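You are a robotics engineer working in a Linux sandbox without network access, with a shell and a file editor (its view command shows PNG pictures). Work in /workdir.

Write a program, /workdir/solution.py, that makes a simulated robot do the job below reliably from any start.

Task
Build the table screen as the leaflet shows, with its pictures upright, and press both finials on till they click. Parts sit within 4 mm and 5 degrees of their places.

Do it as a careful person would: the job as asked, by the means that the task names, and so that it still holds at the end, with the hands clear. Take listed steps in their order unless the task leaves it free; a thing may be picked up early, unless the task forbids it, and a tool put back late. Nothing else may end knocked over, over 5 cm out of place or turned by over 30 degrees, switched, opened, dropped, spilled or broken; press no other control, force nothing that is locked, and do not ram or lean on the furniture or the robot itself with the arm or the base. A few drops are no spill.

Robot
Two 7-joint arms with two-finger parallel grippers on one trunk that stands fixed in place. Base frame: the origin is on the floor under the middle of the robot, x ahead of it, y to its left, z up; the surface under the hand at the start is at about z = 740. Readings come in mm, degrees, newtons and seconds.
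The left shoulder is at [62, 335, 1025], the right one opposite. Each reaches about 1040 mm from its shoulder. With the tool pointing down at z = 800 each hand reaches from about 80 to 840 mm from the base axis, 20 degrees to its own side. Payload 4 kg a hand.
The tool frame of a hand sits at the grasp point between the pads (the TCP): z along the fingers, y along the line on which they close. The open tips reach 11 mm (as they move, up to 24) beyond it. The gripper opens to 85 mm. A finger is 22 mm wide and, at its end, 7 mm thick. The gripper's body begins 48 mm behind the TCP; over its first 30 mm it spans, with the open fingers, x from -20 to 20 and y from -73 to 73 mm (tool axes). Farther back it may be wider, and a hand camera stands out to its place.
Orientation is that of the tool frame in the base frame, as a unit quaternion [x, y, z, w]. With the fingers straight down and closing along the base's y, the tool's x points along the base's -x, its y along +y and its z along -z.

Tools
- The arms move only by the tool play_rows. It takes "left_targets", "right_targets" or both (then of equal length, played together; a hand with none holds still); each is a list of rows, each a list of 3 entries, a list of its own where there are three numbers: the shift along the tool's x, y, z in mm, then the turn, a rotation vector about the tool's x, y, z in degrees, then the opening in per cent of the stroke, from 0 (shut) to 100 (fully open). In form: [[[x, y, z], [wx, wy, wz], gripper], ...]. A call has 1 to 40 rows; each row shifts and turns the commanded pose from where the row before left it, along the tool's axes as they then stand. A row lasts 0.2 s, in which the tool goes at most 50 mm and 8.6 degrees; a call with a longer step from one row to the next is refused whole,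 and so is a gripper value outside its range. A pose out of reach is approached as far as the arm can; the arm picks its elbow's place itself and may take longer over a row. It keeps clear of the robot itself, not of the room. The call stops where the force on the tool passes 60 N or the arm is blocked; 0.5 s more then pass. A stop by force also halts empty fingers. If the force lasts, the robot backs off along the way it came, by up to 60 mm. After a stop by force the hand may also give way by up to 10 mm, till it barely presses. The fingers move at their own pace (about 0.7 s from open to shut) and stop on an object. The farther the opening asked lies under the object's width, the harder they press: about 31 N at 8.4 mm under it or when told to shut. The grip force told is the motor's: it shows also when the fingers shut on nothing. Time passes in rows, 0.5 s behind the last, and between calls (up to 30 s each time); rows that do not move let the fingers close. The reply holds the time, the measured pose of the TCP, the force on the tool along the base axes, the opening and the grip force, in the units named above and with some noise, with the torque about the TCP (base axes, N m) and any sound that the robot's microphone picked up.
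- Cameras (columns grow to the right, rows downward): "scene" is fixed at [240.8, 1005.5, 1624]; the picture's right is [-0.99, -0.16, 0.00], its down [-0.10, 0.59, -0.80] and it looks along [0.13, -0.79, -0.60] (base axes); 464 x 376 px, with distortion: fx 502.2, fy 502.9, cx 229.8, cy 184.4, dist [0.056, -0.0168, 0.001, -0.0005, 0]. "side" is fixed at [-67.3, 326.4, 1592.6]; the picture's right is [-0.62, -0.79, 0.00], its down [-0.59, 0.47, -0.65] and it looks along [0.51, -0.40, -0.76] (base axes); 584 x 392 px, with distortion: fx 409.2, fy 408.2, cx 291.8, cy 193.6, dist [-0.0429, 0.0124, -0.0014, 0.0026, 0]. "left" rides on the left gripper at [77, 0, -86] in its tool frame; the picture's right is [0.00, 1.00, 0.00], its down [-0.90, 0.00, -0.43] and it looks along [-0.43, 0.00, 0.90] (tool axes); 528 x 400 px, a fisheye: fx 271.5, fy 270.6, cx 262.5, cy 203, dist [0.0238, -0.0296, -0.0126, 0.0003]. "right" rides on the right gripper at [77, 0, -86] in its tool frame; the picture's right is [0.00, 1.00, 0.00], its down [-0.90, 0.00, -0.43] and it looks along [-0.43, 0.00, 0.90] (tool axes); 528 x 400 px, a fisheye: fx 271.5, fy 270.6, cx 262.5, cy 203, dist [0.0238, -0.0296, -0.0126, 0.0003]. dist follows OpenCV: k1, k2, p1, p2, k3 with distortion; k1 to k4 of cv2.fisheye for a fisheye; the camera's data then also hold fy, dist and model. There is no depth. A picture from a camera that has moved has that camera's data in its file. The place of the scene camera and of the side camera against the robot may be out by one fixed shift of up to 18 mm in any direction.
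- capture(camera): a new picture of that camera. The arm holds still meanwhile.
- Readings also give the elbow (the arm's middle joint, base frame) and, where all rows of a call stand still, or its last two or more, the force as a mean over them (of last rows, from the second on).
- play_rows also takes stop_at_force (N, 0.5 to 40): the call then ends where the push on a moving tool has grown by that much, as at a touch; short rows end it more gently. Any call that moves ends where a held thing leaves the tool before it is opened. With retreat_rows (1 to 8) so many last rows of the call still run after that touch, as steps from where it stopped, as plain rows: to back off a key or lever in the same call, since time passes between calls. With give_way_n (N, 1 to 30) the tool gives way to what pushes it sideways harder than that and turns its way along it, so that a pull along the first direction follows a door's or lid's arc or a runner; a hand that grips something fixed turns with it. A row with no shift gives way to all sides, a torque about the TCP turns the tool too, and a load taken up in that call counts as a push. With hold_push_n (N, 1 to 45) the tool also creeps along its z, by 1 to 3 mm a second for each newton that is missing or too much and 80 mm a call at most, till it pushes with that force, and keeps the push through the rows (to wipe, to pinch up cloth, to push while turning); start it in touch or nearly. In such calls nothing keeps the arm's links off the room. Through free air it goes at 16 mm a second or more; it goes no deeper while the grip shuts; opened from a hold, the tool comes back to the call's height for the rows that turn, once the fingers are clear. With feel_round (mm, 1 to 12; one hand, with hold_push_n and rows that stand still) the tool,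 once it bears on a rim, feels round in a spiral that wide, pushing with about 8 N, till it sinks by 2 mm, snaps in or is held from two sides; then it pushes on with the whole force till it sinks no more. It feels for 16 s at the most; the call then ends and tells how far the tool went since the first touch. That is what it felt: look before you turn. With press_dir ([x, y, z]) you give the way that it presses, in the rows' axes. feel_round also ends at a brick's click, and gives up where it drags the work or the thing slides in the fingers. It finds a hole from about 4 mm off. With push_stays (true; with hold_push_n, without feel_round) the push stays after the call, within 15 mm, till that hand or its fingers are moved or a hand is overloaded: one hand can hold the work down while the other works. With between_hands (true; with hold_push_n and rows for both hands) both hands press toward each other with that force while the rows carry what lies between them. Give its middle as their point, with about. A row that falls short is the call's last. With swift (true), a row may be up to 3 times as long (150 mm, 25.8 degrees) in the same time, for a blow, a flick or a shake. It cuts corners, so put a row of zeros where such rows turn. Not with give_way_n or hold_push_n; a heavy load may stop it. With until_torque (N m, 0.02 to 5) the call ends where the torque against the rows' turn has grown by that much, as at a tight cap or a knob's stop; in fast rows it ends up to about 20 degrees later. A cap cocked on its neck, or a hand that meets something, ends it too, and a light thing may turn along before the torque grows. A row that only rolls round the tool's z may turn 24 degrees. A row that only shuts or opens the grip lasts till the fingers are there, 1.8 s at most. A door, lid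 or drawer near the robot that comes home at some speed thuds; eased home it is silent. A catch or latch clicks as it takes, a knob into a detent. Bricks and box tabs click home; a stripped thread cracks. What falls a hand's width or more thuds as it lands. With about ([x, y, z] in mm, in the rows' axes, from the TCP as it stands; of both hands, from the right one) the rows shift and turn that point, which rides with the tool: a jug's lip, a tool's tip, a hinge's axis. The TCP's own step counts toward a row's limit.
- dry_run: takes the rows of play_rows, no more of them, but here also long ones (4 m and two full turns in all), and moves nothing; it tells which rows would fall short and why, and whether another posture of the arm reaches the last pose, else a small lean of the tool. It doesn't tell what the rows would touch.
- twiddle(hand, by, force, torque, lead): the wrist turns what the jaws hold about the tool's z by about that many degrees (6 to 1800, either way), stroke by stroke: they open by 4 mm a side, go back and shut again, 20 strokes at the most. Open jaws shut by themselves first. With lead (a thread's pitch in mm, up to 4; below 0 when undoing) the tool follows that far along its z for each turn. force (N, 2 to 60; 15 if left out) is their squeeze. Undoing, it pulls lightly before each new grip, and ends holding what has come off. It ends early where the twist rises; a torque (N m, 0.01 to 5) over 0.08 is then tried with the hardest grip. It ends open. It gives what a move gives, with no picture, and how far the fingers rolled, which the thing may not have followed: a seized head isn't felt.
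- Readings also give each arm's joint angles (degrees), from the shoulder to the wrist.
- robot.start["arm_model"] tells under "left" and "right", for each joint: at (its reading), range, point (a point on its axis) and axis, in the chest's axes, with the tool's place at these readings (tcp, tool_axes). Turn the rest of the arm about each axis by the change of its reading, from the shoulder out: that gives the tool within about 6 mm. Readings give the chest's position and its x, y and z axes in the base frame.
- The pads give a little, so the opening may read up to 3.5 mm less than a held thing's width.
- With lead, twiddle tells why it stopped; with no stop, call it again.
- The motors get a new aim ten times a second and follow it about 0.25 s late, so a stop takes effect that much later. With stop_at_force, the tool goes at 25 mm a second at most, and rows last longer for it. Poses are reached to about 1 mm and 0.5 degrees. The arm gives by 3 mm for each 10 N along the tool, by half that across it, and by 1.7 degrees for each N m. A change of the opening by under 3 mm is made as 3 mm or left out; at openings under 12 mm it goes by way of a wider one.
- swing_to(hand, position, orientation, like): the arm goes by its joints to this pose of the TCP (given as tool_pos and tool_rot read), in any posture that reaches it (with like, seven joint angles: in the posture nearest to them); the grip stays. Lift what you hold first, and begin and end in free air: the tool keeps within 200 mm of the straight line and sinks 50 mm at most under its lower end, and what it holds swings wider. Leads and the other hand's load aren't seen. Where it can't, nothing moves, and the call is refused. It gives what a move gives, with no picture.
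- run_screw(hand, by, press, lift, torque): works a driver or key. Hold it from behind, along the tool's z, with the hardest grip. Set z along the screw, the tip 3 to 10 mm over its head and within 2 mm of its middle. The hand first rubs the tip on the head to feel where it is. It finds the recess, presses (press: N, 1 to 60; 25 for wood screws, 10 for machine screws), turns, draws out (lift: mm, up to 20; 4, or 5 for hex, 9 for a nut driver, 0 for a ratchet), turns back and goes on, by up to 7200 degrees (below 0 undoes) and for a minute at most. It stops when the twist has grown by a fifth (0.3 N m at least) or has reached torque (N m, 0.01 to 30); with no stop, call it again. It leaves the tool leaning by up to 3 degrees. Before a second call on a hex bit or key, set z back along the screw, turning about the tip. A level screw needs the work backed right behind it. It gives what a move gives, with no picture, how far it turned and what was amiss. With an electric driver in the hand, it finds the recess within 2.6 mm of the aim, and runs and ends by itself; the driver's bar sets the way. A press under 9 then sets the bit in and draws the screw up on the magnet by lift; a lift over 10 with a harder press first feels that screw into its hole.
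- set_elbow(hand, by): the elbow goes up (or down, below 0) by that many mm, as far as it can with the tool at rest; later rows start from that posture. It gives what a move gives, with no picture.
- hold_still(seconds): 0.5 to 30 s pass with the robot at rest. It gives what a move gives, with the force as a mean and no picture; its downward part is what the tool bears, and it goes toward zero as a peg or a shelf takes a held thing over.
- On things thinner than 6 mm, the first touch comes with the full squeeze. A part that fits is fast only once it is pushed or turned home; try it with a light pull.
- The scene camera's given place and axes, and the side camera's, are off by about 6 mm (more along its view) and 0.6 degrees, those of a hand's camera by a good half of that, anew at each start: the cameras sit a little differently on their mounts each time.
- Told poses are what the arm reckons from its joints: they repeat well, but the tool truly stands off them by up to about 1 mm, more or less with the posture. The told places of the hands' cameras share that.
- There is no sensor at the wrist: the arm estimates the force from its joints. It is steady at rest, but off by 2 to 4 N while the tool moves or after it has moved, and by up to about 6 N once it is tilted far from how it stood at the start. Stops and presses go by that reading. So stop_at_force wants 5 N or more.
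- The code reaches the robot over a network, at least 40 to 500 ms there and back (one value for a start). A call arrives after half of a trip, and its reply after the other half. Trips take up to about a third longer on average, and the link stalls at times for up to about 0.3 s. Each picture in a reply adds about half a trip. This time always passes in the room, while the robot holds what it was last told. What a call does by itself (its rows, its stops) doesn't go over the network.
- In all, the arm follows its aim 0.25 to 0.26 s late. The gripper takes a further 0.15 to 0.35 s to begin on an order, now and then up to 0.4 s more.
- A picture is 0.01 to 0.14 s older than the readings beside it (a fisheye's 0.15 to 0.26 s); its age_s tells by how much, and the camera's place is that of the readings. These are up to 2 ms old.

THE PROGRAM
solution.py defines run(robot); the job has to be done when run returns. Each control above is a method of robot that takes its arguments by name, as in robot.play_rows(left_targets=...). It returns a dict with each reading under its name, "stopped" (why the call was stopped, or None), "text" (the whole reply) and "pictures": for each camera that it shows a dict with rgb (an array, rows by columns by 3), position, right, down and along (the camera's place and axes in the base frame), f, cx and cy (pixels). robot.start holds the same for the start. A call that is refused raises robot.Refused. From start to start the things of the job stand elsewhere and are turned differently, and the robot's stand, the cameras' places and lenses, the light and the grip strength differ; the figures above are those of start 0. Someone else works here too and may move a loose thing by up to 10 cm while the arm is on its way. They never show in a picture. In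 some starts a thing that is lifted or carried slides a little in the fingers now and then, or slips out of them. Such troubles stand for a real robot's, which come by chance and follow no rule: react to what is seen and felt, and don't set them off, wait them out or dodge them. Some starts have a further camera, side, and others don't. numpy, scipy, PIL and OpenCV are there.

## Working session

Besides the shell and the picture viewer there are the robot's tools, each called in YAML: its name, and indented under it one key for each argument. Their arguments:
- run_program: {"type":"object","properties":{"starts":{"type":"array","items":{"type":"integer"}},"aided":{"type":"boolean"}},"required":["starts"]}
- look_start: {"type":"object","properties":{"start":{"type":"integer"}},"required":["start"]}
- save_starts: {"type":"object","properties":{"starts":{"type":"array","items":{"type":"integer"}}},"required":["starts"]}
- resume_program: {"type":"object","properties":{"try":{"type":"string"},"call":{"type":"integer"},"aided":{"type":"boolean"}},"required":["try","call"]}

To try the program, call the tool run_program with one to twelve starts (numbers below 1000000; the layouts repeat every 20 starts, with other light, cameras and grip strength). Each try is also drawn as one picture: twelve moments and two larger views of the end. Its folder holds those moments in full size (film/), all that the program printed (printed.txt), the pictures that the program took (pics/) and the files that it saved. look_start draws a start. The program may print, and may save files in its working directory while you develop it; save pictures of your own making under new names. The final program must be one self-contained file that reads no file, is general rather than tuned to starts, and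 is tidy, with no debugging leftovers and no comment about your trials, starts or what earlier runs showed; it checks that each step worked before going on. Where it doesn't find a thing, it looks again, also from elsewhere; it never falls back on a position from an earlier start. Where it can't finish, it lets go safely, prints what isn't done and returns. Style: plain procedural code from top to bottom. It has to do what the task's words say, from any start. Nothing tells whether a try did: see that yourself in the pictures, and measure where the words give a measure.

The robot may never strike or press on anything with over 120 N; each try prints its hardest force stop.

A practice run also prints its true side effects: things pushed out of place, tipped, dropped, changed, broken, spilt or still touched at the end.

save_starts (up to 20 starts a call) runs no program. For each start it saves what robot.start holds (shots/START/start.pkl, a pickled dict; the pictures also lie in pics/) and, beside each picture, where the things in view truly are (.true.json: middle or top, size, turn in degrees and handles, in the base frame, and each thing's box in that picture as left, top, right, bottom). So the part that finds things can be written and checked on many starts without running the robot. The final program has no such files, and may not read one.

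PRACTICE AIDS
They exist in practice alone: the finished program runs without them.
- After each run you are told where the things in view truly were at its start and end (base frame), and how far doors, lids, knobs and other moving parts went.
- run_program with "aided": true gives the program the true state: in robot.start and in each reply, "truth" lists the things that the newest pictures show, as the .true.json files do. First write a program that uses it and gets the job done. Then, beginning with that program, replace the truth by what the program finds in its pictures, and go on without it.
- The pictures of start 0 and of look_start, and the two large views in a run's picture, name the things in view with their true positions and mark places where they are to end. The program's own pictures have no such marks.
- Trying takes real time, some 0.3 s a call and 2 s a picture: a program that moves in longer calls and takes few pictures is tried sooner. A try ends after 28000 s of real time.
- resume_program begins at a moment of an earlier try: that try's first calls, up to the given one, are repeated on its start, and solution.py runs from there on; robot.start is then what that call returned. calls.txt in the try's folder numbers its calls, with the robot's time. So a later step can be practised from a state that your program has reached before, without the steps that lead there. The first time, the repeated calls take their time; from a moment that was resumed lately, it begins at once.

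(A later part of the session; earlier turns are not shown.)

```bash
cd /workdir && cat src/a_shapes.py src/b_vision.py
```

```text
"""Builds the table screen: base, braces, posts, narrow panel, middle rail, plum panel, top rail, finials.

Everything is found by fitting solid models to the hand cameras' pictures. One hand carries a part while
the other watches it from the side. Lengths are in mm, angles in degrees, poses are 4 x 4 matrices.
"""
from functools import lru_cache
from itertools import islice, product

import cv2
import numpy as np
from scipy.ndimage import distance_transform_edt
from scipy.spatial import ConvexHull
from scipy.spatial.transform import Rotation

TABLE = 740.0
BOARD = 9.0
HANDS = ("left", "right")
OTHER = {"left": "right", "right": "left"}
SIDE = {"left": 1, "right": -1}
UP = np.array([0.0, 0.0, 1.0])


# ---------------------------------------------------------------- poses

def shift(x=0.0, y=0.0, z=0.0):
    pose = np.eye(4)
    pose[:3, 3] = x, y, z
    return pose


def nudge(step):
    """The pose of a shift (first three numbers) and a rotation vector (last three)."""
    pose = shift(*step[:3])
    pose[:3, :3] = cv2.Rodrigues(np.radians(np.asarray(step[3:], float)))[0]
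    return pose


def turn(x=0.0, y=0.0, z=0.0):
    return nudge([0, 0, 0, x, y, z])


def inverse(pose):
    return np.linalg.inv(pose)


def carry(pose, points):
    return points @ pose[:3, :3].T + pose[:3, 3]


def frame(origin, along, towards):
    """The pose whose z runs along a direction and whose y points as nearly as it can towards another."""
    pose, z = shift(*origin), unit(np.asarray(along, float))
    x = unit(np.cross(towards, z))
    pose[:3, :3] = np.array([x, np.cross(z, x), z]).T
    return pose


def step_between(first, second):
    """Shift and rotation vector from one pose to another, in the first one's axes."""
    change = inverse(first) @ second
    return np.r_[change[:3, 3], Rotation.from_matrix(change[:3, :3]).as_rotvec(degrees=True)]


def gap(first, second):
    """Distance and angle between two poses."""
    step = step_between(first, second)
    return np.linalg.norm(step[:3]), np.linalg.norm(step[3:])


def heading(vector):
    return np.degrees(np.arctan2(vector[1], vector[0]))


def unit(vectors):
    return vectors / (np.linalg.norm(vectors, axis=-1, keepdims=True) + 1e-12)


# ---------------------------------------------------------------- shapes

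NOTHING, WOOD, PALE, BRASS, DARK, FELT, ENAMEL, PAPER, ROBOT = range(9)


def solid(corners, stuff):
    """A convex solid with its face planes and its edges."""
    corners = np.array(corners, float)
    hull = ConvexHull(corners)
    edges = set()
    for face, neighbours in enumerate(hull.neighbors):
        for across, neighbour in enumerate(neighbours):
            if hull.equations[face, :3] @ hull.equations[neighbour, :3] < 0.999:
                edges.add(tuple(sorted(np.delete(hull.simplices[face], across))))
    planes = np.unique(hull.equations.round(5), axis=0)
    return {"corners": corners, "planes": planes, "edges": sorted(edges), "stuff": stuff}


def box(xs, ys, zs, stuff):
    return solid([(x, y, z) for x in xs for y in ys for z in zs], stuff)


def about(middle, half):
    return middle - half, middle + half


def slab(outline, half, stuff):
    return solid([(x, y, z) for x, z in outline for y in (-half, half)], stuff)


def lathed(profile, stuff, x=0.0, sides=16):
    angles = np.arange(sides) * 2 * np.pi / sides
    return solid([(x + r * np.cos(a), r * np.sin(a), z) for r, z in profile for a in angles], stuff)


def shape(solids, spacing=4.0):
    """A union of solids, with points along all their edges."""
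    points, tangents = [], []
    for one in solids:
        for first, second in one["edges"]:
            start, run = one["corners"][first], one["corners"][second] - one["corners"][first]
            count = max(1, round(np.linalg.norm(run) / spacing))
            points += [start + run * (i + 0.5) / count for i in range(count)]
            tangents += [unit(run)] * count
    corners = np.vstack([one["corners"] for one in solids])
    middle = (corners.min(0) + corners.max(0)) / 2
    return {"solids": solids, "points": np.array(points), "tangents": np.array(tangents), "corners": corners,
            "middle": middle, "half": corners.max(0) - middle, "radius": np.linalg.norm(corners - middle, axis=1).max()}


def mirrored(outline):
    return outline + [(-x, z) for x, z in outline]


def panel(height):
    return shape([box((-76, 76), (-3, 3), (0, height), BRASS),
                  box((-71.7, 71.7), (-3.05, 3.05), (3, height - 0.6), ENAMEL)])


def board(fittings):
    return shape([box((-120, 120), (-120, 120), (0, BOARD - 0.1), PALE),
                  box((-115, 115), (-115, 115), (1, BOARD), FELT)] + fittings, 10.0)


SIDES = (-1, 1)
SHAPES = {
    "base": shape(
        [box((-65, 65), (-15, 15), (8, 32.8), WOOD)]
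        + [box(about(80 * s, 16), (-62, 62), (0, 33), WOOD) for s in SIDES]
        + [box(about(80 * s, 6.3), (-6.3, 6.3), (32, 33.05), DARK) for s in SIDES]
        + [box(about(80 * s, 3.25), about(28.5 * t, 8.3), (32, 33.05), DARK) for s in SIDES for t in SIDES]),
    "brace": shape([
        slab([(-18, 0), (26, 0), (27, 8), (25.5, 13), (12, 20.5), (-18, 20.5)], 5, WOOD),
        slab([(-18, 20), (12.3, 20), (12, 33), (9.5, 37.5), (-2, 44), (-18, 44)], 5, WOOD),
        slab([(-18, 43), (-2, 43), (-2, 57), (-5, 61), (-15, 63), (-18, 60.5)], 5, WOOD),
        box((-8, 8), (-3, 3), (-13.7, 1), PALE)], 3.0),
    "post": shape([
        box((-10, 3), (-10, 10), (0, 160), WOOD), box((2, 10), (-10, -3.5), (0, 160), WOOD),
        box((2, 10), (3.5, 10), (0, 160), WOOD), box((-6, 6), (-6, 6), (-19.7, 0), PALE),
        lathed([(3, 159), (3, 181.5), (2.2, 182.5)], BRASS, -3, 12)]),
    "narrow panel": panel(40),
    "middle rail": shape([box((-68, 68), (-8, 8), (0.2, 13.8), WOOD), box((-76, 76), (-2.8, 2.8), (0.3, 13.7), PALE)]),
    "plum panel": panel(104),
    "top rail": shape(
        [box((-103, 103), (-11, 11), (0, 12), WOOD), slab(mirrored([(49, 11), (45, 21)]), 5, WOOD),
         slab(mirrored([(29.5, 20.5), (19, 30)]), 5, WOOD), slab(mirrored([(10, 29.5), (1, 36)]), 5, WOOD)]
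        + [lathed([(4.2, -0.05), (4.2, 12.05)], DARK, 83 * s, 12) for s in SIDES]),
    "finial": shape([lathed([(9, 0), (9, 12)], BRASS), lathed([(3.5, -0.05), (3.5, 1)], DARK),
                     lathed([(6.3, 12), (8.9, 16.5), (9.1, 19), (7.6, 22), (0.8, 29)], BRASS)], 2.0),
    "post board": board([box((-41, -5), (-108, 108), (5, 25), PALE), box((53, 86), (-70, 70), (5, 30), PALE)]),
    "panel board": board([box(about(x, 13.5), about(50 * s, 8), (5, 23), PALE) for x in (25, 95) for s in SIDES]),
    "leaflet": shape([slab([(-96.5, 0), (36, 265), (38, 264), (-94.5, 0)], 210, PAPER),
                      slab([(-90, 0), (20, 215), (96.5, 0)], 130, NOTHING)], 12.0),
    "table": shape([box((200, 1150), (-800, 900), (-30, 0), PALE)], 2000.0),
    "wall": shape([box((-300, 1150), (-30, 0), (0, 900), NOTHING)], 2000.0),
    "upper arm": shape([lathed([(60, 0), (80, 330), (80, 440), (45, 480)], ROBOT, sides=8)], 40.0),
    "forearm": shape([lathed([(60, 0), (52, 330)], ROBOT, sides=8)], 25.0),
    "mast": shape([box((-70, 0), (-35, 35), (0, 900), ROBOT)], 40.0),
    "unseen things": shape([box((250, 900), (-700, 700), (0, 240), NOTHING)], 2000.0),
}

# Where the parts belong on the base, in the order of the leaflet, and where they wait on the boards.
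SEATS = ([("brace", shift(80 * s, 28.5 * t, 33) @ turn(z=90 * t)) for s in SIDES for t in SIDES]
         + [("post", shift(80 * s, 0, 33) @ turn(z=90 + 90 * s)) for s in SIDES]
         + [("narrow panel", shift(z=33)), ("middle rail", shift(z=73)), ("plum panel", shift(z=87)),
            ("top rail", shift(z=193))] + [("finial", shift(83 * s, 0, 205)) for s in SIDES])
RACKS = {"post board": [("brace", shift(-23.3, y, 25)) for y in (93, 31, -31, -93)]
         + [("post", shift(69.5, y, 30) @ turn(z=180)) for y in (50, -50)],
         "panel board": [("narrow panel", shift(25, 0, 9) @ turn(z=90)), ("plum panel", shift(95, 0, 9) @ turn(z=90))]}

# How each kind of thing may lie about, and the turns that leave it looking the same.
RESTS = {"brace": [turn(x=90), turn(x=-90)], "post": [turn(y=90) @ turn(z=a) for a in (0, 90, 180, 270)],
         "narrow panel": [turn(x=90)], "plum panel": [turn(x=90)], "middle rail": [turn(), turn(x=90)],
         "top rail": [turn(), turn(x=97)], "finial": [turn(y=89), turn()]}
HALF_TURNS = [turn(), turn(z=180)]
ALIKE = {"base": HALF_TURNS, "narrow panel": HALF_TURNS, "plum panel": HALF_TURNS, "top rail": HALF_TURNS,
         "middle rail": HALF_TURNS + [shift(z=14) @ turn(x=180), shift(z=14) @ turn(y=180)],
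         "finial": [turn(z=a) for a in range(0, 360, 15)]}


def tip_reach(width):
    """How far the fingertips stand beyond the TCP at this opening."""
    return np.sqrt(57.15 ** 2 - (width / 2 - 5) ** 2) - 32.6


@lru_cache(maxsize=None)
def hand_shape(width):
    """The gripper at this opening, with its camera and the wrist, in the tool frame. The pads come first."""
    half, tip = width / 2, tip_reach(width)
    pads = [box((-11, 11), (s * half, s * (half + 6.5)), (tip - 37.5, tip), ROBOT) for s in SIDES]
    backs = [box((-8, 8), (s * (half + 6), s * (half + 13.5)), (tip - 42, tip - 6), ROBOT) for s in SIDES]
    links = [solid([(x * t, y * s, z) for t in SIDES for x, y, z in
                    [(14, half + 0.5, tip - 39), (14, half + 14, tip - 38), (15, half + 32, tip - 46),
                     (19, half + 33, tip - 58), (15, 67, tip - 88), (15, 62, -97), (20, 6, -83)]], ROBOT)
             for s in SIDES]
    body = [box((-20, 20), (-36, 36), (-103, -54), ROBOT), box((-55, -30), (-12, 12), (-123, -83), ROBOT),
            lathed([(38, -101), (38, -200), (48, -290), (48, -355)], ROBOT, sides=12),
            box((30, 80), (-47, 47), (-176, -138), ROBOT)]
    camera = slab([(89, -83), (99, -107), (76, -118), (36, -127), (36, -116), (65, -94)], 14, ROBOT)
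    return shape(pads + backs + links + body + [camera], 6.0)


@lru_cache(maxsize=None)
def fingertip_shape(width):
    half, tip = width / 2, tip_reach(width)
    rounded = mirrored([(11, tip - 37), (11, tip - 5), (10.3, tip - 2.5), (8.5, tip - 0.7), (6, tip)])
    return shape([solid([(x, s * y, z) for y in (half, half + 6.5) for x, z in rounded], ROBOT) for s in SIDES], 1.5)


def thing(kind, pose):
    return {"kind": kind, "shape": SHAPES[kind], "pose": pose}


def middle_of(item):
    return carry(item["pose"], item["shape"]["middle"])


def among(item, items):
    return any(item is one for one in items)


def likest(item, pose):
    """Of the poses in which the item would look as it does, the one nearest to the given pose."""
    return min((item["pose"] @ same for same in ALIKE.get(item["kind"], [turn()])), key=lambda one: gap(one, pose)[1])


def distance_to(item, points, limit=60.0):
    """The least distance of some points from an item, up to a limit; below zero inside, too small if anything."""
    form = item["shape"]
    local = (np.atleast_2d(points) - item["pose"][:3, 3]) @ item["pose"][:3, :3]
    outside = np.max([abs(local[:, i] - form["middle"][i]) - form["half"][i] for i in range(3)], axis=0)
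    near = np.flatnonzero(outside < limit)
    for one in form["solids"] if len(near) else []:
        heights = (one["planes"][:, :3] @ local[near].T + one["planes"][:, 3:]).max(0)
        limit = min(limit, np.maximum(heights, outside[near]).min())
    return limit


def distance_between(first, second, limit=60.0):
    for one, other in ((first, second), (second, first)):
        limit = distance_to(one, carry(other["pose"], other["shape"]["points"]), limit)
    return limit


def cast(origin, rays, items):
    """For each ray: the distance to the first item hit, its stuff there and its number in the list."""
    distance = np.full(len(rays), 1e9)
    stuff, owner = np.full(len(rays), NOTHING), np.full(len(rays), -1)
    for number, item in enumerate(items):
        start, ways = carry(inverse(item["pose"]), origin), rays @ item["pose"][:3, :3]
        towards = item["shape"]["middle"] - start
        near = np.flatnonzero(towards @ towards - (ways @ towards) ** 2 < item["shape"]["radius"] ** 2)
        for one in item["shape"]["solids"] if len(near) else []:
            slope = one["planes"][:, :3] @ ways[near].T + 1e-12
            crossing = -(one["planes"][:, :3] @ start + one["planes"][:, 3])[:, None] / slope
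            enter = np.where(slope < 0, crossing, -1e9).max(0)
            leave = np.where(slope > 0, crossing, 1e9).min(0)
            hit = (enter < leave) & (enter > 25) & (enter < distance[near])
            distance[near[hit]], stuff[near[hit]], owner[near[hit]] = enter[hit], one["stuff"], number
    return distance, stuff, owner


# ---------------------------------------------------------------- pictures

# Usual brightness, redness and yellowness of each stuff, in units of how much these vary.
LOOKS = np.array([[0, 0, 0], [-2.2, 4.5, 0], [0, 0, 0], [-0.8, -2.0, 4.0], [-5.5, 1.0, -1.5], [-1.7, 0, -1.8],
                  [-2.2, -3.5, -2.5], [0.3, 0, -1.8], [-4.5, 0, -2.0]])


def make_view(picture, hand, tool, width):
    axes = Rotation.from_matrix(np.array([picture["right"], picture["down"], picture["along"]]).T)
    told = shift(*picture["position"])
    told[:3, :3] = axes.as_matrix()
    rgb = np.asarray(picture["rgb"], np.float32)
    red, green, blue = np.log(cv2.GaussianBlur(rgb, (0, 0), 0.8) + 10).transpose(2, 0, 1)
    looks = np.dstack([(red + green + blue) / 3 / 0.4, (red - green - 0.6 * (green - blue)) / 0.1,
                       (green - blue) / 0.13])
    return {"hand": hand, "told": told, "pose": told, "rgb": rgb, "light": 255 * (rgb / 255) ** 2.2, "looks": looks, "width": width,
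            "gripper": {"kind": "hand", "shape": hand_shape(round(width)), "pose": tool},
            "focus": np.array([picture["f"], picture["fy"]]), "centre": np.array([picture["cx"], picture["cy"]]),
            "lens": np.array(picture["dist"])}


def to_pixels(view, points):
    """Pixels of points given in the camera's own axes."""
    across = np.hypot(points[..., 0], points[..., 1]) + 1e-9
    angle = np.minimum(np.arctan2(across, points[..., 2]), 1.25)
    bent = angle * np.polyval(np.r_[view["lens"][::-1], 1.0], angle ** 2)
    return points[..., :2] * (bent / across)[..., None] * view["focus"] + view["centre"]


def to_rays(view, pixels):
    angles = np.linspace(0, 1.25, 50)
    flat = (pixels - view["centre"]) / view["focus"]
    bent = angles * np.polyval(np.r_[view["lens"][::-1], 1.0], angles ** 2)
    angle = np.interp(np.linalg.norm(flat, axis=1), bent, angles)
    return np.c_[unit(flat) * np.sin(angle)[:, None], np.cos(angle)] @ view["pose"][:3, :3].T


def project(view, points):
    return to_pixels(view, carry(inverse(view["pose"]), points))


def in_picture(view, pixels):
    size = np.array(view["rgb"].shape[1::-1])
    return ((pixels > 4) & (pixels < size - 5)).all(-1) & (
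        np.linalg.norm((pixels - view["centre"]) / view["focus"], axis=-1) < 0.93)


def sample(image, pixels):
    pixels = pixels.astype(np.float32)
    return cv2.remap(image, pixels[..., 0], pixels[..., 1], cv2.INTER_CUBIC, borderMode=cv2.BORDER_REPLICATE)


def outline(view, item, others):
    """The item's edge points that should show in this view, and the change of looks across each."""
    form, eye = item["shape"], view["pose"][:3, 3]
    points = carry(item["pose"], form["points"])
    rays, far = unit(points - eye), np.linalg.norm(points - eye, axis=1)
    sideways = np.cross(rays, form["tangents"] @ item["pose"][:3, :3].T)
    chosen = np.flatnonzero((np.linalg.norm(sideways, axis=1) > 0.25) & in_picture(view, project(view, points)))
    rays, far, sideways = rays[chosen], far[chosen], unit(sideways[chosen])
    items = [item] + [one for one in others + [view["gripper"]] if one is not item and "view" not in item]
    offsets = np.array([-2.0, -0.25, 0.25, 2.0])[:, None, None] / view["focus"][0]
    distance, stuff, owner = (a.reshape(4, -1) for a in cast(eye, unit(rays + offsets * sideways).reshape(-1, 3), items))
    good = ((owner[1:3] == 0) & (abs(distance[1:3] - far) < 4)).any(0) & (distance[1:3] > far - 4).all(0)
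    good &= (stuff[0] == stuff[1]) & (stuff[2] == stuff[3]) & ~((stuff == ROBOT) & (owner != 0)).any(0)
    change = LOOKS[stuff[2]] - LOOKS[stuff[1]]
    good &= np.linalg.norm(change, axis=1) > 1
    chosen = chosen[good]
    return {"points": form["points"][chosen], "sideways": sideways[good] @ item["pose"][:3, :3],
            "change": unit(change[good])}


def find_edges(view, edges, seen_as, reach):
    """Looks across each edge point for the expected change. Gives pixels, normals and which were found."""
    points = carry(seen_as, edges["points"])
    pixels = to_pixels(view, points)
    normals = unit(to_pixels(view, points + 0.2 * edges["sideways"] @ seen_as[:3, :3].T) - pixels)
    tangents = normals[:, ::-1] * [1, -1]
    steps = np.arange(-reach - 4, reach + 4.01, 0.5)
    lines = pixels[:, None] + steps[None, :, None] * normals[:, None]
    looks, rgb = (sum(sample(image, lines + side * tangents[:, None]) for side in (-1, 0, 1)) / 3
                  for image in (view["looks"], view["light"]))
    level = np.einsum("nsc,nc->ns", looks, edges["change"])
    rise = level[:, 10:-6] - level[:, 6:-10]
    best = (np.minimum(rise, 2.5 + 0.15 * rise) * (1 - 0.35 * (steps[8:-8] / (reach + 1)) ** 2)).argmax(1)
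    rows = np.arange(len(best))
    found = rise[rows, best] > 0.55
    best = best + 8
    contrast = unit(rgb[rows, best + 4] - rgb[rows, best - 4])
    level = np.einsum("nsc,nc->ns", rgb, contrast)
    window = best[:, None] + np.arange(-4, 5)
    slope = level[rows[:, None], window + 2] - level[rows[:, None], window - 2]
    peak = slope[:, 1:-1].argmax(1) + 1
    before, top, after = (slope[rows, peak + k] for k in (-1, 0, 1))
    fraction = np.clip(0.5 * (after - before) / np.maximum(2 * top - before - after, 1e-3), -0.5, 0.5)
    offset = steps[best] + 0.5 * (peak - 4 + fraction)
    return pixels + offset[:, None] * normals, normals, found, offset


def adjust(pairs, seen_as, spread, reaches, start=None):
    """Finds the numbers for which the edges of all (view, outline) pairs meet those in the pictures.

    seen_as(numbers) gives each pair's pose in its camera; spread tells how far each number may be from zero.
    Also gives, for each pair, how many edge points are met and how many there are."""
    numbers = np.zeros(len(spread)) if start is None else start.copy()
    used = [i for i, (_, edges) in enumerate(pairs) if len(edges["points"])]
    for reach in reaches:
        poses = np.array(seen_as(numbers))
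        slopes = np.array([np.array(seen_as(numbers + 1e-3 * e)) - poses for e in np.eye(len(spread))]) / 1e-3
        matrix, errors = [np.zeros((0, len(spread)))], [np.zeros(0)]
        for i in used:
            view, edges = pairs[i]
            _, normals, found, offset = find_edges(view, edges, poses[i], reach)
            points = carry(poses[i], edges["points"])
            pixels = to_pixels(view, points)
            pull = np.stack([((to_pixels(view, points + 0.01 * e) - pixels) * normals).sum(1) / 0.01
                             for e in np.eye(3)], axis=1)
            lever = pull[:, :, None] * np.c_[edges["points"], np.ones(len(points))][:, None, :]
            matrix.append((lever.reshape(-1, 12) @ slopes[:, i, :3].reshape(-1, 12).T)[found])
            errors.append(offset[found])
        matrix, errors = np.vstack(matrix), np.concatenate(errors)
        change = np.zeros(len(spread))
        for scale in np.maximum(reach * np.array([0.8, 0.5, 0.3, 0.25]), 0.5):
            weights = 1 / (1 + ((errors - matrix @ change) / scale) ** 2) / max(1.0, scale) ** 2
            change = np.linalg.solve((matrix.T * weights) @ matrix + np.diag(1 / spread ** 2),
                                     (matrix.T * weights) @ errors - numbers / spread ** 2)
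        numbers = numbers + change
    poses, tally = seen_as(numbers), np.zeros((len(pairs), 2))
    for i in used:
        _, _, found, offset = find_edges(*pairs[i], poses[i], 2)
        tally[i] = (found * np.clip(2 - abs(offset) / 0.7, 0, 1)).sum(), len(found)
    return numbers, tally


def fit(views, items, others, freedoms, rounds=((9, 6, 4), (3, 2, 2))):
    """Moves items and cameras till the items' edges meet the pictures; gives the share met for each item.

    A freedom is (members, pivot, spread): the members move together about the pivot's axes, or each about
    its own if there is none. An item with a view of its own is looked for in that view alone."""
    members = views + items
    first = [member["pose"] for member in members]
    moves = [[k for k, freedom in enumerate(freedoms) if among(member, freedom[0])] for member in members]
    pivots = [None if pivot is None else (pivot, inverse(pivot)) for _, pivot, _ in freedoms]
    spread = np.maximum(np.concatenate([freedom[2] for freedom in freedoms]), 1e-3)
    links = [(v, len(views) + i) for v, view in enumerate(views) for i, item in enumerate(items)
             if item.get("view", view) is view]

    def poses_for(numbers):
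        steps, poses = [nudge(step) for step in numbers.reshape(-1, 6)], []
        for pose, chosen in zip(first, moves):
            for k in chosen:
                pose = pose @ steps[k] if pivots[k] is None else pivots[k][0] @ steps[k] @ pivots[k][1] @ pose
            poses.append(pose)
        return np.array(poses)

    def seen_as(numbers):
        poses = poses_for(numbers)
        return inverse(poses[[v for v, _ in links]]) @ poses[[i for _, i in links]]

    numbers, present = None, [item for item in items if "view" not in item]
    present += [other for other in others if not among(other, items)]
    for reaches in rounds:
        pairs = [(members[v], outline(members[v], members[i], present)) for v, i in links]
        numbers, tally = adjust(pairs, seen_as, spread, reaches, numbers)
        for member, pose in zip(members, poses_for(numbers)):
            member["pose"] = pose
    owners = np.array([i for _, i in links]) - len(views)
    return [tally[owners == i, 0].sum() / (tally[owners == i, 1].sum() + 8) for i in range(len(items))]
```

```bash
cd /workdir && (FIRST=1 tools/mockall.sh > /tmp/mock_all.txt 2>&1 &) ; cat src/c_motion.py
```

```text
# ---------------------------------------------------------------- the arms

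DOWN = turn(y=180)
arms = {}
scene = []
sounds = []


class Trouble(Exception):
    """A step did not work out; it may be tried again."""


def tool_at(x, y, z, yaw=0.0, lean=0.0):
    """A tool that points down, turned by yaw, then leant towards its camera's side."""
    return shift(x, y, z) @ turn(z=yaw) @ turn(y=lean) @ DOWN


def wrist_at(tool):
    return tool[:3, 3] - 310 * tool[:3, 2]


def set_up_arms(start):
    chest = shift(*start["chest position"])
    chest[:3, :3] = np.array(start["chest axes"]).T
    for hand in HANDS:
        model = start["arm_model"][hand]
        tool = shift(*model["tcp"])
        tool[:3, :3] = np.array(model["tool_axes"]).T
        arms[hand] = {"zero": np.array(model["at"]), "range": np.array(model["range"]), "tool": chest @ tool,
                      "points": carry(chest, np.array(model["point"])),
                      "axes": unit(np.array(model["axis"]) @ chest[:3, :3].T),
                      "opening": 85.0, "held": None, "grip": None, "lens": np.eye(4), "bias": np.zeros(3)}
    take_readings(start)
    for hand, arm in arms.items():
        arm["aim"] = arm["pose"]
        view = make_view(start["pictures"][hand], hand, arm["pose"], arm["width"])
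        arm["fingers"] = inverse(view["told"]) @ arm["pose"]


def take_readings(reply):
    for hand, arm in arms.items():
        arm["pose"] = shift(*reply[hand + "_tool_pos"])
        arm["pose"][:3, :3] = Rotation.from_quat(reply[hand + "_tool_rot"]).as_matrix()
        arm["joints"] = np.array(reply[hand + "_joint angles"])
        arm["width"] = float(np.clip(reply[hand + "_gripper_width"], 0, 86))
        arm["force"] = np.array(reply[hand + "_ft_force"])
    return reply


def where(hand):
    """The pose of the hand as its camera sees the world."""
    return shift(*-arms[hand]["bias"]) @ arms[hand]["pose"]


def aimed(hand):
    return shift(*-arms[hand]["bias"]) @ arms[hand]["aim"]


def forward(hand, joints):
    """The tool's pose at these joint angles, and a point on and the direction of each joint's axis."""
    arm = arms[hand]
    rotation, offset, points, axes = np.eye(3), np.zeros(3), [], []
    for point, axis, angle in zip(arm["points"], arm["axes"], np.radians(joints - arm["zero"])):
        points.append(rotation @ point + offset)
        axes.append(rotation @ axis)
        rotation = rotation @ cv2.Rodrigues(axis * angle)[0]
        offset = points[-1] - rotation @ point
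    tool = shift(*offset)
    tool[:3, :3] = rotation
    return tool @ arm["tool"], np.array(points), np.array(axes)


def solve(hand, pose, joints):
    """Joint angles for a pose near the given ones, with the third joint as it is; None if there are none."""
    joints, free = np.array(joints, float), [0, 1, 3, 4, 5, 6]
    for _ in range(25):
        tool, points, axes = forward(hand, joints)
        spin = Rotation.from_matrix(pose[:3, :3] @ tool[:3, :3].T).as_rotvec()
        error = np.r_[wrist_at(pose) - wrist_at(tool), 100 * spin]
        if np.linalg.norm(error) < 0.5:
            return (joints + 180) % 360 - 180
        slopes = np.c_[np.cross(axes, wrist_at(tool) - points), 100 * axes][free].T
        change = np.degrees(np.linalg.solve(slopes.T @ slopes + 20 * np.eye(6), slopes.T @ error))
        joints[free] += change * min(1.0, 40 / abs(change).max())
    return None


def limbs(hand, joints):
    _, points, axes = forward(hand, joints)
    return [thing("upper arm", frame(points[1], points[3] - points[1], axes[3])),
            thing("forearm", frame(points[3], points[5] - points[3], axes[3]))]


def comfortable(hand, joints, others, margin=7.0):
    """Clear of the joints' stops, of singular postures and of others, with the elbow high."""
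    if joints is None:
        return False
    limits = arms[hand]["range"]
    if (joints < limits[:, 0] + margin).any() or (joints > limits[:, 1] - margin).any() or min(
            joints[3] - 10, abs(joints[5])) < margin:
        return False
    upper, fore = limbs(hand, joints)
    rise = upper["pose"][:3, 2]
    return rise[2] > 0.15 and rise[0] > -0.15 and min(clearance(upper, others), clearance(fore, others)) > 8 + margin


def postures(hand, poses, others):
    """Comfortable joint angles for the first of some poses from which the rest can be reached as well."""
    arm = arms[hand]
    wrist = wrist_at(poses[0]) - arm["points"][1]
    if not 245 < np.linalg.norm(wrist) < 725 or any(
            np.linalg.norm((wrist_at(pose) - arms[OTHER[hand]]["points"][1])[:2]) < 270 for pose in poses):
        return
    for swivel in (0, -25, 25, -50, 50, -75, 75):
        seed = np.array([heading(wrist) * arm["axes"][0, 2], 30, swivel, 90, 0, 60, 0])
        joints = solve(hand, poses[0], seed)
        if joints is None:
            continue
        flipped = (joints + [0, 0, 0, 0, 180, -2 * joints[5], 180] + 180) % 360 - 180
        for choice in sorted((joints, flipped), key=lambda angles: abs(angles[4])):
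            if abs(choice[4]) < 135 and comfortable(hand, choice, others) and all(
                    comfortable(hand, later, others) and abs(later - choice).max() < 70
                    for later in (solve(hand, pose, choice) for pose in poses[1:])):
                yield choice


def strain(hand, poses, others):
    """How awkward it is for the arm to go through these poses; infinite if it cannot."""
    joints = next(postures(hand, poses, others), None)
    crossing = max(0, -SIDE[hand] * wrist_at(poses[0])[1] - 100)
    return np.inf if joints is None else abs(joints[2]) / 25 + max(0, abs(joints[4]) - 80) / 8 + crossing / 60


def reachable(hand, poses, others):
    return strain(hand, poses, others) < np.inf


def hand_at(pose, width):
    return {"kind": "hand", "shape": hand_shape(round(width)), "pose": pose}


def things_about(*without):
    return [item for item in scene if not among(item, without)]


def arm_parts(hand):
    return limbs(hand, arms[hand]["joints"]) + [hand_at(where(hand), arms[hand]["width"])]


def obstacles(hand):
    """What this hand may run into: the things about, and the other arm with its load."""
    return things_about(arms[hand]["held"]) + arm_parts(OTHER[hand])


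def clearance(item, others):
    """The least distance between an item and others; the other hand and the leaflet count as nearer."""
    least, middle = 45.0, middle_of(item)
    for other in others:
        if np.linalg.norm(middle_of(other) - middle) < other["shape"]["radius"] + item["shape"]["radius"] + least:
            caution = 10 if other["kind"] in ("hand", "leaflet") else 0
            least = distance_between(other, item, least + caution) - caution
    return least


def clearance_along(hand, poses, others):
    """The least distance of the hand, with its load, from others at any of these poses."""
    arm, least = arms[hand], 60.0
    for pose in poses:
        least = min(least, clearance(hand_at(pose, arm["width"]), others))
        if arm["held"]:
            least = min(least, clearance(dict(arm["held"], pose=pose @ arm["grip"]), others))
        if least < -5:
            break
    return least


def line(first, second, count):
    """Poses from after the first one up to the second."""
    step = step_between(first, second)
    return [first @ nudge(step * (i + 1) / count) for i in range(count)]


def after_move(hand, reply):
    arm = arms[hand]
    take_readings(reply)
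    sounds.extend(line for line in reply["text"].splitlines() if line.startswith("heard"))
    distance, angle = gap(arm["aim"], arm["pose"])
    if reply["stopped"] or distance > 4 or angle > 2:
        arm["aim"] = arm["pose"]
    item = arm["held"]
    if item:
        item["pose"] = where(hand) @ arm["grip"]
        if arm["width"] < 1.5:
            arm["held"], scene[:] = None, things_about(item)
            raise Trouble(f"the {item['kind']} slipped out of the {hand} hand")
    return reply


def clicked():
    return any("snap" in sound or "click" in sound for sound in sounds[-1:])


def move(robot, hand, goal, pace=30.0, **options):
    """Goes straight to a pose, by at most pace mm a row. Gives the last reply.

    The robot keeps one decimal of each row, so every row makes up for what the ones before have lost."""
    arm, start = arms[hand], arms[hand]["aim"]
    goal = shift(*arm["bias"]) @ goal
    distance, angle = gap(start, goal)
    poses = line(start, goal, int(max(distance / pace, angle / 6)) + 1)
    for first in range(0, len(poses), 40):
        rows = []
        for pose in poses[first:first + 40]:
            step = step_between(arm["aim"], pose).round(1)
            arm["aim"] = arm["aim"] @ nudge(step)
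            rows.append([step[:3].tolist(), step[3:].tolist(), min(100.0, arm["opening"] / 0.85)])
        reply = after_move(hand, robot.play_rows(**{hand + "_targets": rows}, **options))
        if reply["stopped"]:
            if "row's line" in reply["stopped"]:
                arm["aim"] = min(line(start, goal, 200), key=lambda pose: gap(pose, arm["pose"])[0])
            break
    return reply


def go(robot, hand, goal, pace=30.0, **options):
    """A straight move that has to arrive."""
    if max(gap(aimed(hand), goal)) < 0.05:
        return
    reply = move(robot, hand, goal, pace, **options)
    if not reply["stopped"] and 3 < gap(where(hand), goal)[0] < 30:
        reply = move(robot, hand, goal, 3, **options)
    if gap(where(hand), goal)[0] > 5:
        raise Trouble(f"the {hand} hand did not arrive: {reply['stopped'] or 'out of reach'}")


def set_opening(robot, hand, opening):
    arms[hand]["opening"] = opening
    row = [[0, 0, 0], [0, 0, 0], min(100.0, opening / 0.85)]
    return after_move(hand, robot.play_rows(**{hand + "_targets": [row]}))


def joint_path(first, second):
    return np.linspace(first, second, int(abs(second - first).max() / 5) + 3)


def swing(robot, hand, first, second, goal):
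    """Goes by the joints, in two halves if the tool would stray far from the straight line."""
    arm, steps = arms[hand], joint_path(first, second)
    points = np.array([forward(hand, joints)[0][:3, 3] for joints in steps])
    straight = np.linspace(points[0], points[-1], 20)
    if np.linalg.norm(points[:, None] - straight, axis=2).min(1).max() > 150 or points[:, 2].min() < straight[:, 2].min() - 30:
        halfway = (first + second) / 2
        swing(robot, hand, first, halfway, forward(hand, halfway)[0])
        swing(robot, hand, halfway, second, goal)
        return
    goal = shift(*arm["bias"]) @ goal
    reply = robot.swing_to(hand=hand, position=goal[:3, 3].tolist(), like=second.tolist(),
                           orientation=Rotation.from_matrix(goal[:3, :3]).as_quat().tolist())
    arm["aim"] = goal
    after_move(hand, reply)
    if gap(arm["pose"], goal)[0] > 8:
        raise Trouble(f"the {hand} arm's swing ended early: {reply['stopped']}")


def swing_is_clear(hand, first, second, others):
    steps = joint_path(first, second)[1:-1]
    steps = steps[np.argsort(np.arange(len(steps)) % 5, kind="stable")]
    sags = (0, -15) if arms[hand]["held"] else (0,)
    return all(clearance_along(hand, [shift(z=sag) @ forward(hand, joints)[0] for sag in sags], others) > 18
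               and all(clearance(limb, others) > 8 for limb in limbs(hand, joints)) for joints in steps)


def slide(hand, joints, first, second, others, margin):
    """The joint angles after a straight move between two poses, or None if the way is not free."""
    poses, limits = line(first, second, int(gap(first, second)[0] / 25) + 1), arms[hand]["range"]
    for pose in poses:
        before, joints = joints, solve(hand, pose, joints)
        if joints is None or abs(joints - before).max() > 40 or (joints < limits[:, 0] + 2).any() or (
                joints > limits[:, 1] - 2).any():
            return None
    return joints if clearance_along(hand, poses, others) >= margin else None


def climb(hand, pose, joints, heights, others, margin):
    """The pose and the joint angles at each height; they stay as they are where the way up ends."""
    free = True
    for height in heights:
        higher = shift(z=height - pose[2, 3]) @ pose
        if free and height > pose[2, 3]:
            angles = slide(hand, joints, pose, higher, others, margin)
            free = angles is not None
            pose, joints = (higher, angles) if free else (pose, joints)
        yield pose, joints


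def ways_to(hand, goal, then):
    """Clear ways to a pose, one for each final posture that suits the poses to follow: back along the
    fingers if need be, up no higher than needed, a swing, down."""
    arm, others = arms[hand], obstacles(hand)
    margins = [min(15, clearance_along(hand, [pose], others) - 2) for pose in (aimed(hand), goal)]
    if margins[1] < 0 or clearance_along(hand, [goal, *(() if arms[OTHER[hand]]["held"] else then)], arm_parts(OTHER[hand])) < 15:
        return
    ends = sorted(postures(hand, [goal, *then], others),
                  key=lambda joints: abs(joints - arm["joints"]).sum() + 1.5 * abs(joints[2]) + abs(joints[4]))[:4]
    for back, end in product((0, 60, 120), ends):
        start = aimed(hand) @ shift(z=-back)
        joints = slide(hand, arm["joints"], aimed(hand), start, others, margins[0]) if back else arm["joints"]
        heights = np.arange(min(start[2, 3], goal[2, 3]), 1250, 35) if joints is not None else []
        for (top, first), (above, second) in zip(climb(hand, start, joints, heights, others, margins[0]),
                                                 climb(hand, goal, end, heights, others, margins[1])):
            if comfortable(hand, second, others, 3) and swing_is_clear(hand, first, second, others):
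                yield start, top, first, second, above
                break


def is_close_by(hand, goal, then):
    """Whether a short straight move leads to a pose, in a posture that suits the poses to follow."""
    distance, angle = gap(aimed(hand), goal)
    others = obstacles(hand)
    joints = slide(hand, arms[hand]["joints"], aimed(hand), goal, others, 12) if distance < 80 and angle < 30 else None
    return joints is not None and all(comfortable(hand, solve(hand, pose, joints), others) for pose in (goal, *then))


def travel(robot, hand, goal, then=()):
    """Goes to a pose if there is a clear way. Tells whether it went."""
    if is_close_by(hand, goal, then):
        go(robot, hand, goal, 15)
        return True
    for refusals in range(3):
        way = next(islice(ways_to(hand, goal, then), refusals, None), None)
        if way is None:
            break
        start, top, first, second, above = way
        go(robot, hand, start)
        go(robot, hand, top)
        try:
            swing(robot, hand, first, second, above)
        except robot.Refused:
            continue
        go(robot, hand, goal)
        return True
    return False


def park(robot, hand, wanted=()):
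    """Takes the hand up to its own side, away from the poses that the other one wants."""
    for x, y, z in ((430, 480, 1100), (400, 350, 1100), (300, 380, 1050), (330, 620, 1100), (520, 330, 1180), (500, 200, 1180)):
        for yaw in (100, 180, 0):
            pose = tool_at(x, SIDE[hand] * y, z, SIDE[hand] * yaw)
            if clearance_along(hand, [pose], [hand_at(one, 85) for one in wanted]) > 40 and (
                    max(gap(aimed(hand), pose)) < 3 or travel(robot, hand, pose)):
                return
    raise Trouble(f"the {hand} hand has no clear way out")


def reach(robot, hand, goal, then=()):
    """Travels to a pose; if need be the other hand makes way, and this one goes by way of its own side."""
    if travel(robot, hand, goal, then):
        return
    park(robot, OTHER[hand], [goal, *then])
    if travel(robot, hand, goal, then):
        return
    park(robot, hand)
    if not travel(robot, hand, goal, then):
        raise Trouble(f"the {hand} hand has no clear way")


def look(robot, *hands):
    """A view from each of these hands, once the arms are at rest."""
    reply = robot.hold_still(seconds=0.5)
    for hand in HANDS:
        after_move(hand, reply)
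    views = []
    for hand in hands:
        arm = arms[hand]
        view = make_view(robot.capture(camera=hand)["pictures"][hand], hand, arm["pose"], arm["width"])
        view["reading"] = arm["pose"]
        views.append(corrected(view))
        arm["bias"] = arm["pose"][:3, 3] - view["gripper"]["pose"][:3, 3]
    return views


def corrected(view):
    view["pose"] = view["told"] @ arms[view["hand"]]["lens"]
    view["gripper"]["pose"] = view["pose"] @ arms[view["hand"]]["fingers"]
    return view
```

```bash
cd /workdir && cat src/d_finding.py
```

```text
# ---------------------------------------------------------------- finding things

MAIN_STUFF = {"post board": FELT, "panel board": FELT, "leaflet": PAPER, "finial": BRASS,
              "narrow panel": ENAMEL, "plum panel": ENAMEL}
WHOLE_TABLE = (190, 900), (-720, 720)
BACK_OF_TABLE = (480, 1100), (-600, 600)
ON_TABLE = np.array([8, 8, 0, 0, 0, 5.0])
MATCH = 0.38
SURE_MATCH = 0.52


def grid(xs, ys, height):
    x, y = np.meshgrid(xs, ys)
    return np.dstack([x, y, np.full(x.shape, float(height))])


def learn_table_looks(view):
    pixels = project(view, grid(np.arange(350, 650, 8), np.arange(-450, 550, 8), TABLE))
    looks = sample(view["looks"], pixels)[in_picture(view, pixels) & (pixels[..., 1] < 235)]
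    low, high = np.percentile(looks[:, 2], [55, 90])
    arms[view["hand"]]["table looks"] = np.median(looks[(looks[:, 2] > low) & (looks[:, 2] < high)], axis=0)


def likeness(view, stuff):
    """For each pixel, from 0 to 1, how much it looks like this stuff."""
    _, red, yellow = (view["looks"] - arms[view["hand"]]["table looks"]).transpose(2, 0, 1)
    bright = view["looks"][..., 0] - np.percentile(view["looks"][:235, :, 0], 60)
    grey = np.minimum(-0.8 * yellow - 0.2, 2.5 - 1.5 * abs(red))
    level = {WOOD: red - 0.9, BRASS: (yellow - 0.7 * red - 1.7) / 1.5, FELT: np.minimum(grey, -1.2 * bright - 0.3),
             PAPER: np.minimum(grey, bright + 2), ENAMEL: np.maximum(-red - 0.9, -yellow - 3.5)}[stuff]
    return np.clip(level, 0, 1).astype(np.float32)


def find_wall(view):
    """The wall begins where the table's colour ends on the right."""
    ys = np.arange(-900, -380, 4)
    pixels = project(view, grid(np.arange(400, 600, 10), ys, TABLE))
    seen = in_picture(view, pixels).all(1)
    ys, yellow = ys[seen], np.median(sample(view["looks"], pixels)[seen, :, 2], axis=1)
    rise = yellow[6:] - yellow[:-6]
    return thing("wall", shift(0, ys[rise.argmax() + 3 if rise.max() > 0.6 else 0], TABLE))


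def unhidden(view, items):
    """The pixels in which neither the gripper nor one of the items shows."""
    rows, columns = view["rgb"].shape[:2]
    pixels = grid(np.arange(1.5, columns, 4), np.arange(1.5, rows, 4), 0)[..., :2]
    owner = cast(view["pose"][:3, 3], to_rays(view, pixels.reshape(-1, 2)), items + [view["gripper"]])[2]
    free = cv2.erode((owner < 0).reshape(pixels.shape[:2]).astype(np.float32), np.ones((2, 2)))
    return cv2.resize(free, (columns, rows))


def top_view(kind, rest, cell):
    """Points over and around a resting thing, with weights: above zero where its main stuff should show."""
    form = SHAPES[kind]
    pose = shift(*-carry(rest, form["middle"])[:2], -carry(rest, form["corners"])[:, 2].min()) @ rest
    span = np.arange(-form["radius"] - 4 * cell, form["radius"] + 4 * cell, cell / 2)
    points, eye = grid(span, span, 0), 1e5 * UP
    distance, stuff, _ = (a.reshape(points.shape[:2]) for a in cast(eye, unit(points.reshape(-1, 3) - eye), [thing(kind, pose)]))
    inside = np.isin(stuff, [ENAMEL, BRASS] if kind.endswith("panel") else [MAIN_STUFF.get(kind, WOOD), DARK])
    away, nearest = distance_transform_edt(~inside, return_indices=True)
    points[..., 2] = (eye[2] - distance)[tuple(nearest)]
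    inside &= points[..., 2] < 110
    around = (away > 1) & (away < 6) & (points[..., 2] < 110)
    return pose, points[inside | around], (inside / inside.sum() - 0.7 * around / around.sum())[inside | around]


def search(kind, views, area, count):
    """The poses in which a resting thing of this kind would best explain colours that nothing known explains."""
    cell = np.clip(SHAPES[kind]["radius"] / 28, 2, 10)
    xs, ys = (np.arange(*limits, cell) for limits in (BACK_OF_TABLE if kind == "leaflet" else area))
    known = [item for item in scene if item["kind"] not in ("table", *(RACKS if kind not in RACKS else ()))]
    images = [(view, likeness(view, MAIN_STUFF.get(kind, WOOD)), unhidden(view, known)) for view in views]

    @lru_cache(maxsize=None)
    def evidence(level):
        points, total, weight = grid(xs, ys, TABLE + BOARD / 2 + level * 2.5 * cell), 0.0, 0.1
        for view, like, free in images:
            pixels = project(view, points)
            trust = sample(free, pixels) * in_picture(view, pixels) * (
                400 / np.linalg.norm(points - view["pose"][:3, 3], axis=-1)) ** 2
            total, weight = total + trust * sample(like, pixels), weight + trust
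        return (total / weight).astype(np.float32)

    peaks = []
    for rest in RESTS.get(kind, [turn()]):
        pose, points, weights = top_view(kind, rest, cell)
        levels, half = np.round(points[:, 2] / (2.5 * cell)), int(np.linalg.norm(points[:, :2], axis=1).max() / cell) + 1
        for yaw in range(0, 360, 20 if kind == "finial" else 5):
            columns, rows = (np.round(carry(turn(z=yaw), points)[:, :2] / cell).astype(int) + half).T
            score = 0.0
            for level in np.unique(levels):
                kernel = np.zeros((2 * half + 1,) * 2, np.float32)
                np.add.at(kernel, (rows, columns), weights * (levels == level))
                score = score + cv2.filter2D(evidence(level), -1, kernel, borderType=cv2.BORDER_CONSTANT)
            row, column = np.unravel_index(score.argmax(), score.shape)
            peaks.append((score.max(), shift(xs[column], ys[row], TABLE) @ turn(z=yaw) @ pose))
    peaks.sort(key=lambda peak: -peak[0])
    chosen = []
    for score, pose in peaks:
        item = thing(kind, pose)
        if score > max(0.15, 0.6 * peaks[0][0]) and len(chosen) < count and all(
                np.any(np.array(gap(likest(item, other), other)) > (30, 25)) for other in chosen):
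            chosen.append(pose)
    return [laid_down(kind, pose) for pose in chosen]


def laid_down(kind, pose):
    """A pose on the table, or on a board if the thing's middle is over one."""
    middle = np.r_[carry(pose, SHAPES[kind]["middle"])[:2], TABLE + 1]
    on_board = kind in RESTS and any(distance_to(item, middle) < 0 for item in scene if item["kind"] in RACKS)
    return shift(z=BOARD * on_board) @ pose


def looseness(item, may_tilt=True):
    """A pivot in the item's middle and how far the item may be from its supposed pose."""
    if not may_tilt:
        return shift(*middle_of(item)), ON_TABLE
    pivot = item["pose"] @ shift(*item["shape"]["middle"])
    return pivot, np.array([3, 3, 3, 8, 8, 0] if item["kind"] == "finial" else [4, 4, 4, 3, 6, 6.0])


def nearest_views(views, point, count=5):
    seeing = [view for view in views if in_picture(view, project(view, point))]
    return sorted(seeing, key=lambda view: np.linalg.norm(view["pose"][:3, 3] - point))[:count]


def best_match(kind, views, guesses, riders=()):
    """Fits a thing, with the parts that ride on it, from each guess. Gives the best, or None if it is poor.

    A part is taken to have tilted or risen from its guess only if that fits clearly better."""
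    best, best_share = None, MATCH if kind in RESTS or kind == "base" else 0.25
    for pose, may_tilt in product(guesses, (False, True) if kind in RESTS and len(views) > 1 else (False,)):
        item = thing(kind, pose)
        items = [item] + [thing(part, pose @ seat) for part, seat in riders]
        near = nearest_views(views, middle_of(item))
        if near:
            shares = fit(near, items, scene, [(items, *looseness(item, may_tilt))])
            item["share"] = (shares[0] + np.mean(shares[1:] or shares)) / 2 - 0.07 * may_tilt
            if kind == "finial" and abs(item["pose"][2, 2]) < 0.95:
                item["pose"] = frame(item["pose"][:3, 3], item["pose"][:3, 2], np.cross(UP, item["pose"][:3, 2]))
            if kind == "middle rail" and abs(item["pose"][2, 2]) < 0.7:
                item["share"] -= 0.08
            if item["share"] > best_share and not any(
                    distance_to(other, middle_of(item)) < 0 for other in scene if other["kind"] in RESTS):
                best, best_share = item, item["share"]
    return best


def best_of(views, item, guesses, freedom):
    """Fits a part from each guess and leaves it at the best; the first guess is favoured. Gives the share met."""
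    results = []
    for number, pose in enumerate(guesses):
        item["pose"] = pose
        share = fit(views, [item], scene + [view["gripper"] for view in views], [([item], *freedom)], ((8, 5, 3), (3, 2)))[0]
        results.append((share - 0.02 * (number > 0), item["pose"]))
    share, item["pose"] = max(results, key=lambda result: result[0])
    return share


def calibrate(views):
    """Finds how each camera truly sits on its hand, from the fingertips and from things seen from several sides."""
    marks = [item for item in scene if item["kind"] in ("base", *RACKS)]
    tips = [{"shape": fingertip_shape(view["width"]), "pose": view["gripper"]["pose"], "view": view} for view in views]
    freedoms = [([item], None, ON_TABLE + [0, 0, 1, 0, 0, 0]) for item in marks]
    freedoms += [([view], None, [0.4, 0.4, 0.4, 0.04, 0.04, 0.04]) for view in views]
    for hand in HANDS:
        freedoms += [([view for view in views if view["hand"] == hand], None, [4, 4, 4, 0.5, 0.5, 0.5])]
        freedoms += [([tip for tip in tips if tip["view"]["hand"] == hand], None, [0.2, 0.2, 0.2, 0, 0, 0])]
    freedoms += [([tip], None, [0.2, 0.2, 0.2, 0, 0, 0]) for tip in tips]
    fit(views, marks + tips, scene, freedoms, ((14, 9, 6, 4), (4, 3, 2), (2, 2)))
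    for hand, arm in arms.items():
        own = [tip for tip in tips if tip["view"]["hand"] == hand]
        arm["lens"] = nudge(np.mean([step_between(tip["view"]["told"], tip["view"]["pose"]) for tip in own], axis=0))
        arm["fingers"] = nudge(np.mean([step_between(tip["view"]["pose"], tip["pose"]) for tip in own], axis=0))
    for view in views:
        corrected(view)
    for item in marks:
        item["pose"][2, 3] = TABLE


def of_kind(kind):
    return [item for item in scene if item["kind"] == kind]


def the_base():
    return of_kind("base")[0]


def holder():
    return next((hand for hand in HANDS if arms[hand]["held"]), None)


def seated():
    return [item for item in scene if "seat" in item]


def set_base(pose):
    """Stands the base level on the table, with its parts in their seats."""
    the_base()["pose"] = shift(*pose[:2, 3], TABLE) @ turn(z=heading(pose[:3, 0]))
    for part in seated():
        part["pose"] = the_base()["pose"] @ part["seat"]


def find_base(views, area):
    """Finds the base anew, with the parts that are on it. Tells whether it could."""
    old, parts = the_base(), seated()
    before = scene[:]
    scene[:] = things_about(old, *parts)
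    guesses = [likest(thing("base", pose), old["pose"]) for pose in search("base", views, area, 2)]
    found = best_match("base", views, [old["pose"]] + guesses + [pose @ turn(z=180) for pose in guesses if parts],
                       [(part["kind"], part["seat"]) for part in parts])
    scene[:] = before
    if found:
        set_base(found["pose"])
    return found is not None


def sits_in(views, item, seat):
    """Whether the pictures show this part home in its seat; if so it counts as seated from now on."""
    place = the_base()["pose"] @ seat
    share = best_of(views, item, [shift(z=up) @ place for up in range(0, 50, 7)], (place, [0.2, 0.2, 3, 0.05, 1.5, 0.1]))
    step, least = step_between(place, item["pose"]), SURE_MATCH if item["kind"] in ("middle rail", "plum panel") else MATCH
    if share < least or abs(step[2]) > 3 or np.linalg.norm(step[:2]) > 3 or np.linalg.norm(step[3:5]) > 4:
        return False
    item["seat"], item["pose"] = seat, place
    return True


def find_loose(kind, views, guesses, count):
    """Adds up to so many loose parts of a kind to the scene: first where they are supposed to be, then anywhere."""
    for pose in guesses:
        item = best_match(kind, views, [pose]) if count else None
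        if item and item["share"] > SURE_MATCH:
            scene.append(item)
            count -= 1
    for _ in range(count):
        item = best_match(kind, views, guesses + search(kind, views, WHOLE_TABLE, 5))
        if item:
            scene.append(item)


def survey(robot, lean=0):
    """Looks the table over with the free hands and finds all things anew; with a part in hand, the base alone."""
    wall, views = of_kind("wall")[0], []
    for hand in HANDS:
        if where(hand)[2, 3] < 1030 or arms[hand]["held"]:
            park(robot, hand)
    unseen = thing("unseen things", shift(z=TABLE))
    scene.append(unseen)
    try:
        for hand, side in SIDE.items():
            if arms[hand]["held"]:
                continue
            set_opening(robot, hand, 85.0)
            for x, y, yaw in ((470, 130, 0), (470, 430, 0), (520, 110, 180), (520, 420, 180)):
                y = max(side * y, wall["pose"][1, 3] + 170)
                poses = [tool_at(x + lean, y, 1060, yaw + side * (lean + extra)) for extra in (0, 25, 50)]
                reach(robot, hand, next((pose for pose in poses if reachable(hand, [pose], scene)), poses[0]))
                views += look(robot, hand)
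    finally:
        scene[:] = things_about(unseen)
    if holder() is None:
        recognise(views)
    elif not find_base(views, WHOLE_TABLE):
        raise Trouble("the base is not to be seen")


def recognise(views):
    old = scene[:]
    first_time = not of_kind("base")
    scene[:] = [item for item in old if item["kind"] in ("table", "wall", "mast", "base") or "seat" in item]
    if first_time:
        scene.extend(thing("base", pose) for pose in search("base", views, WHOLE_TABLE, 1))
        calibrate(views)
    if not of_kind("base") or not find_base(views, WHOLE_TABLE):
        scene[:] = old
        raise Trouble("the base is not to be seen")
    slots = []
    for kind in ("leaflet", *RACKS):
        riders = [rider for rider in RACKS.get(kind, ()) if any(
            item["kind"] == rider[0] and "seat" not in item for item in old) or first_time]
        guesses = [item["pose"] for item in old if item["kind"] == kind] + search(kind, views, WHOLE_TABLE, 5)
        item = best_match(kind, views, guesses, riders)
        if item:
            scene.append(item)
            slots += [(part, item["pose"] @ slot) for part, slot in riders]
    if first_time:
        calibrate(views)
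    else:
        kind, seat = SEATS[len(seated())]
        item = thing(kind, the_base()["pose"] @ seat)
        if (kind != "finial" or clicked()) and sits_in(nearest_views(views, middle_of(item)), item, seat):
            scene.append(item)
    slots += [(item["kind"], item["pose"]) for item in old if item["kind"] in RESTS and "seat" not in item]
    slots += [(kind, the_base()["pose"] @ seat) for kind, seat in SEATS[len(seated()):][:not first_time]]
    for kind in ("post", "plum panel", "narrow panel", "brace", "top rail", "middle rail", "finial"):
        count = sum(part == kind for part, _ in SEATS) - len(of_kind(kind))
        find_loose(kind, views, [pose for part, pose in slots if part == kind], count)
```

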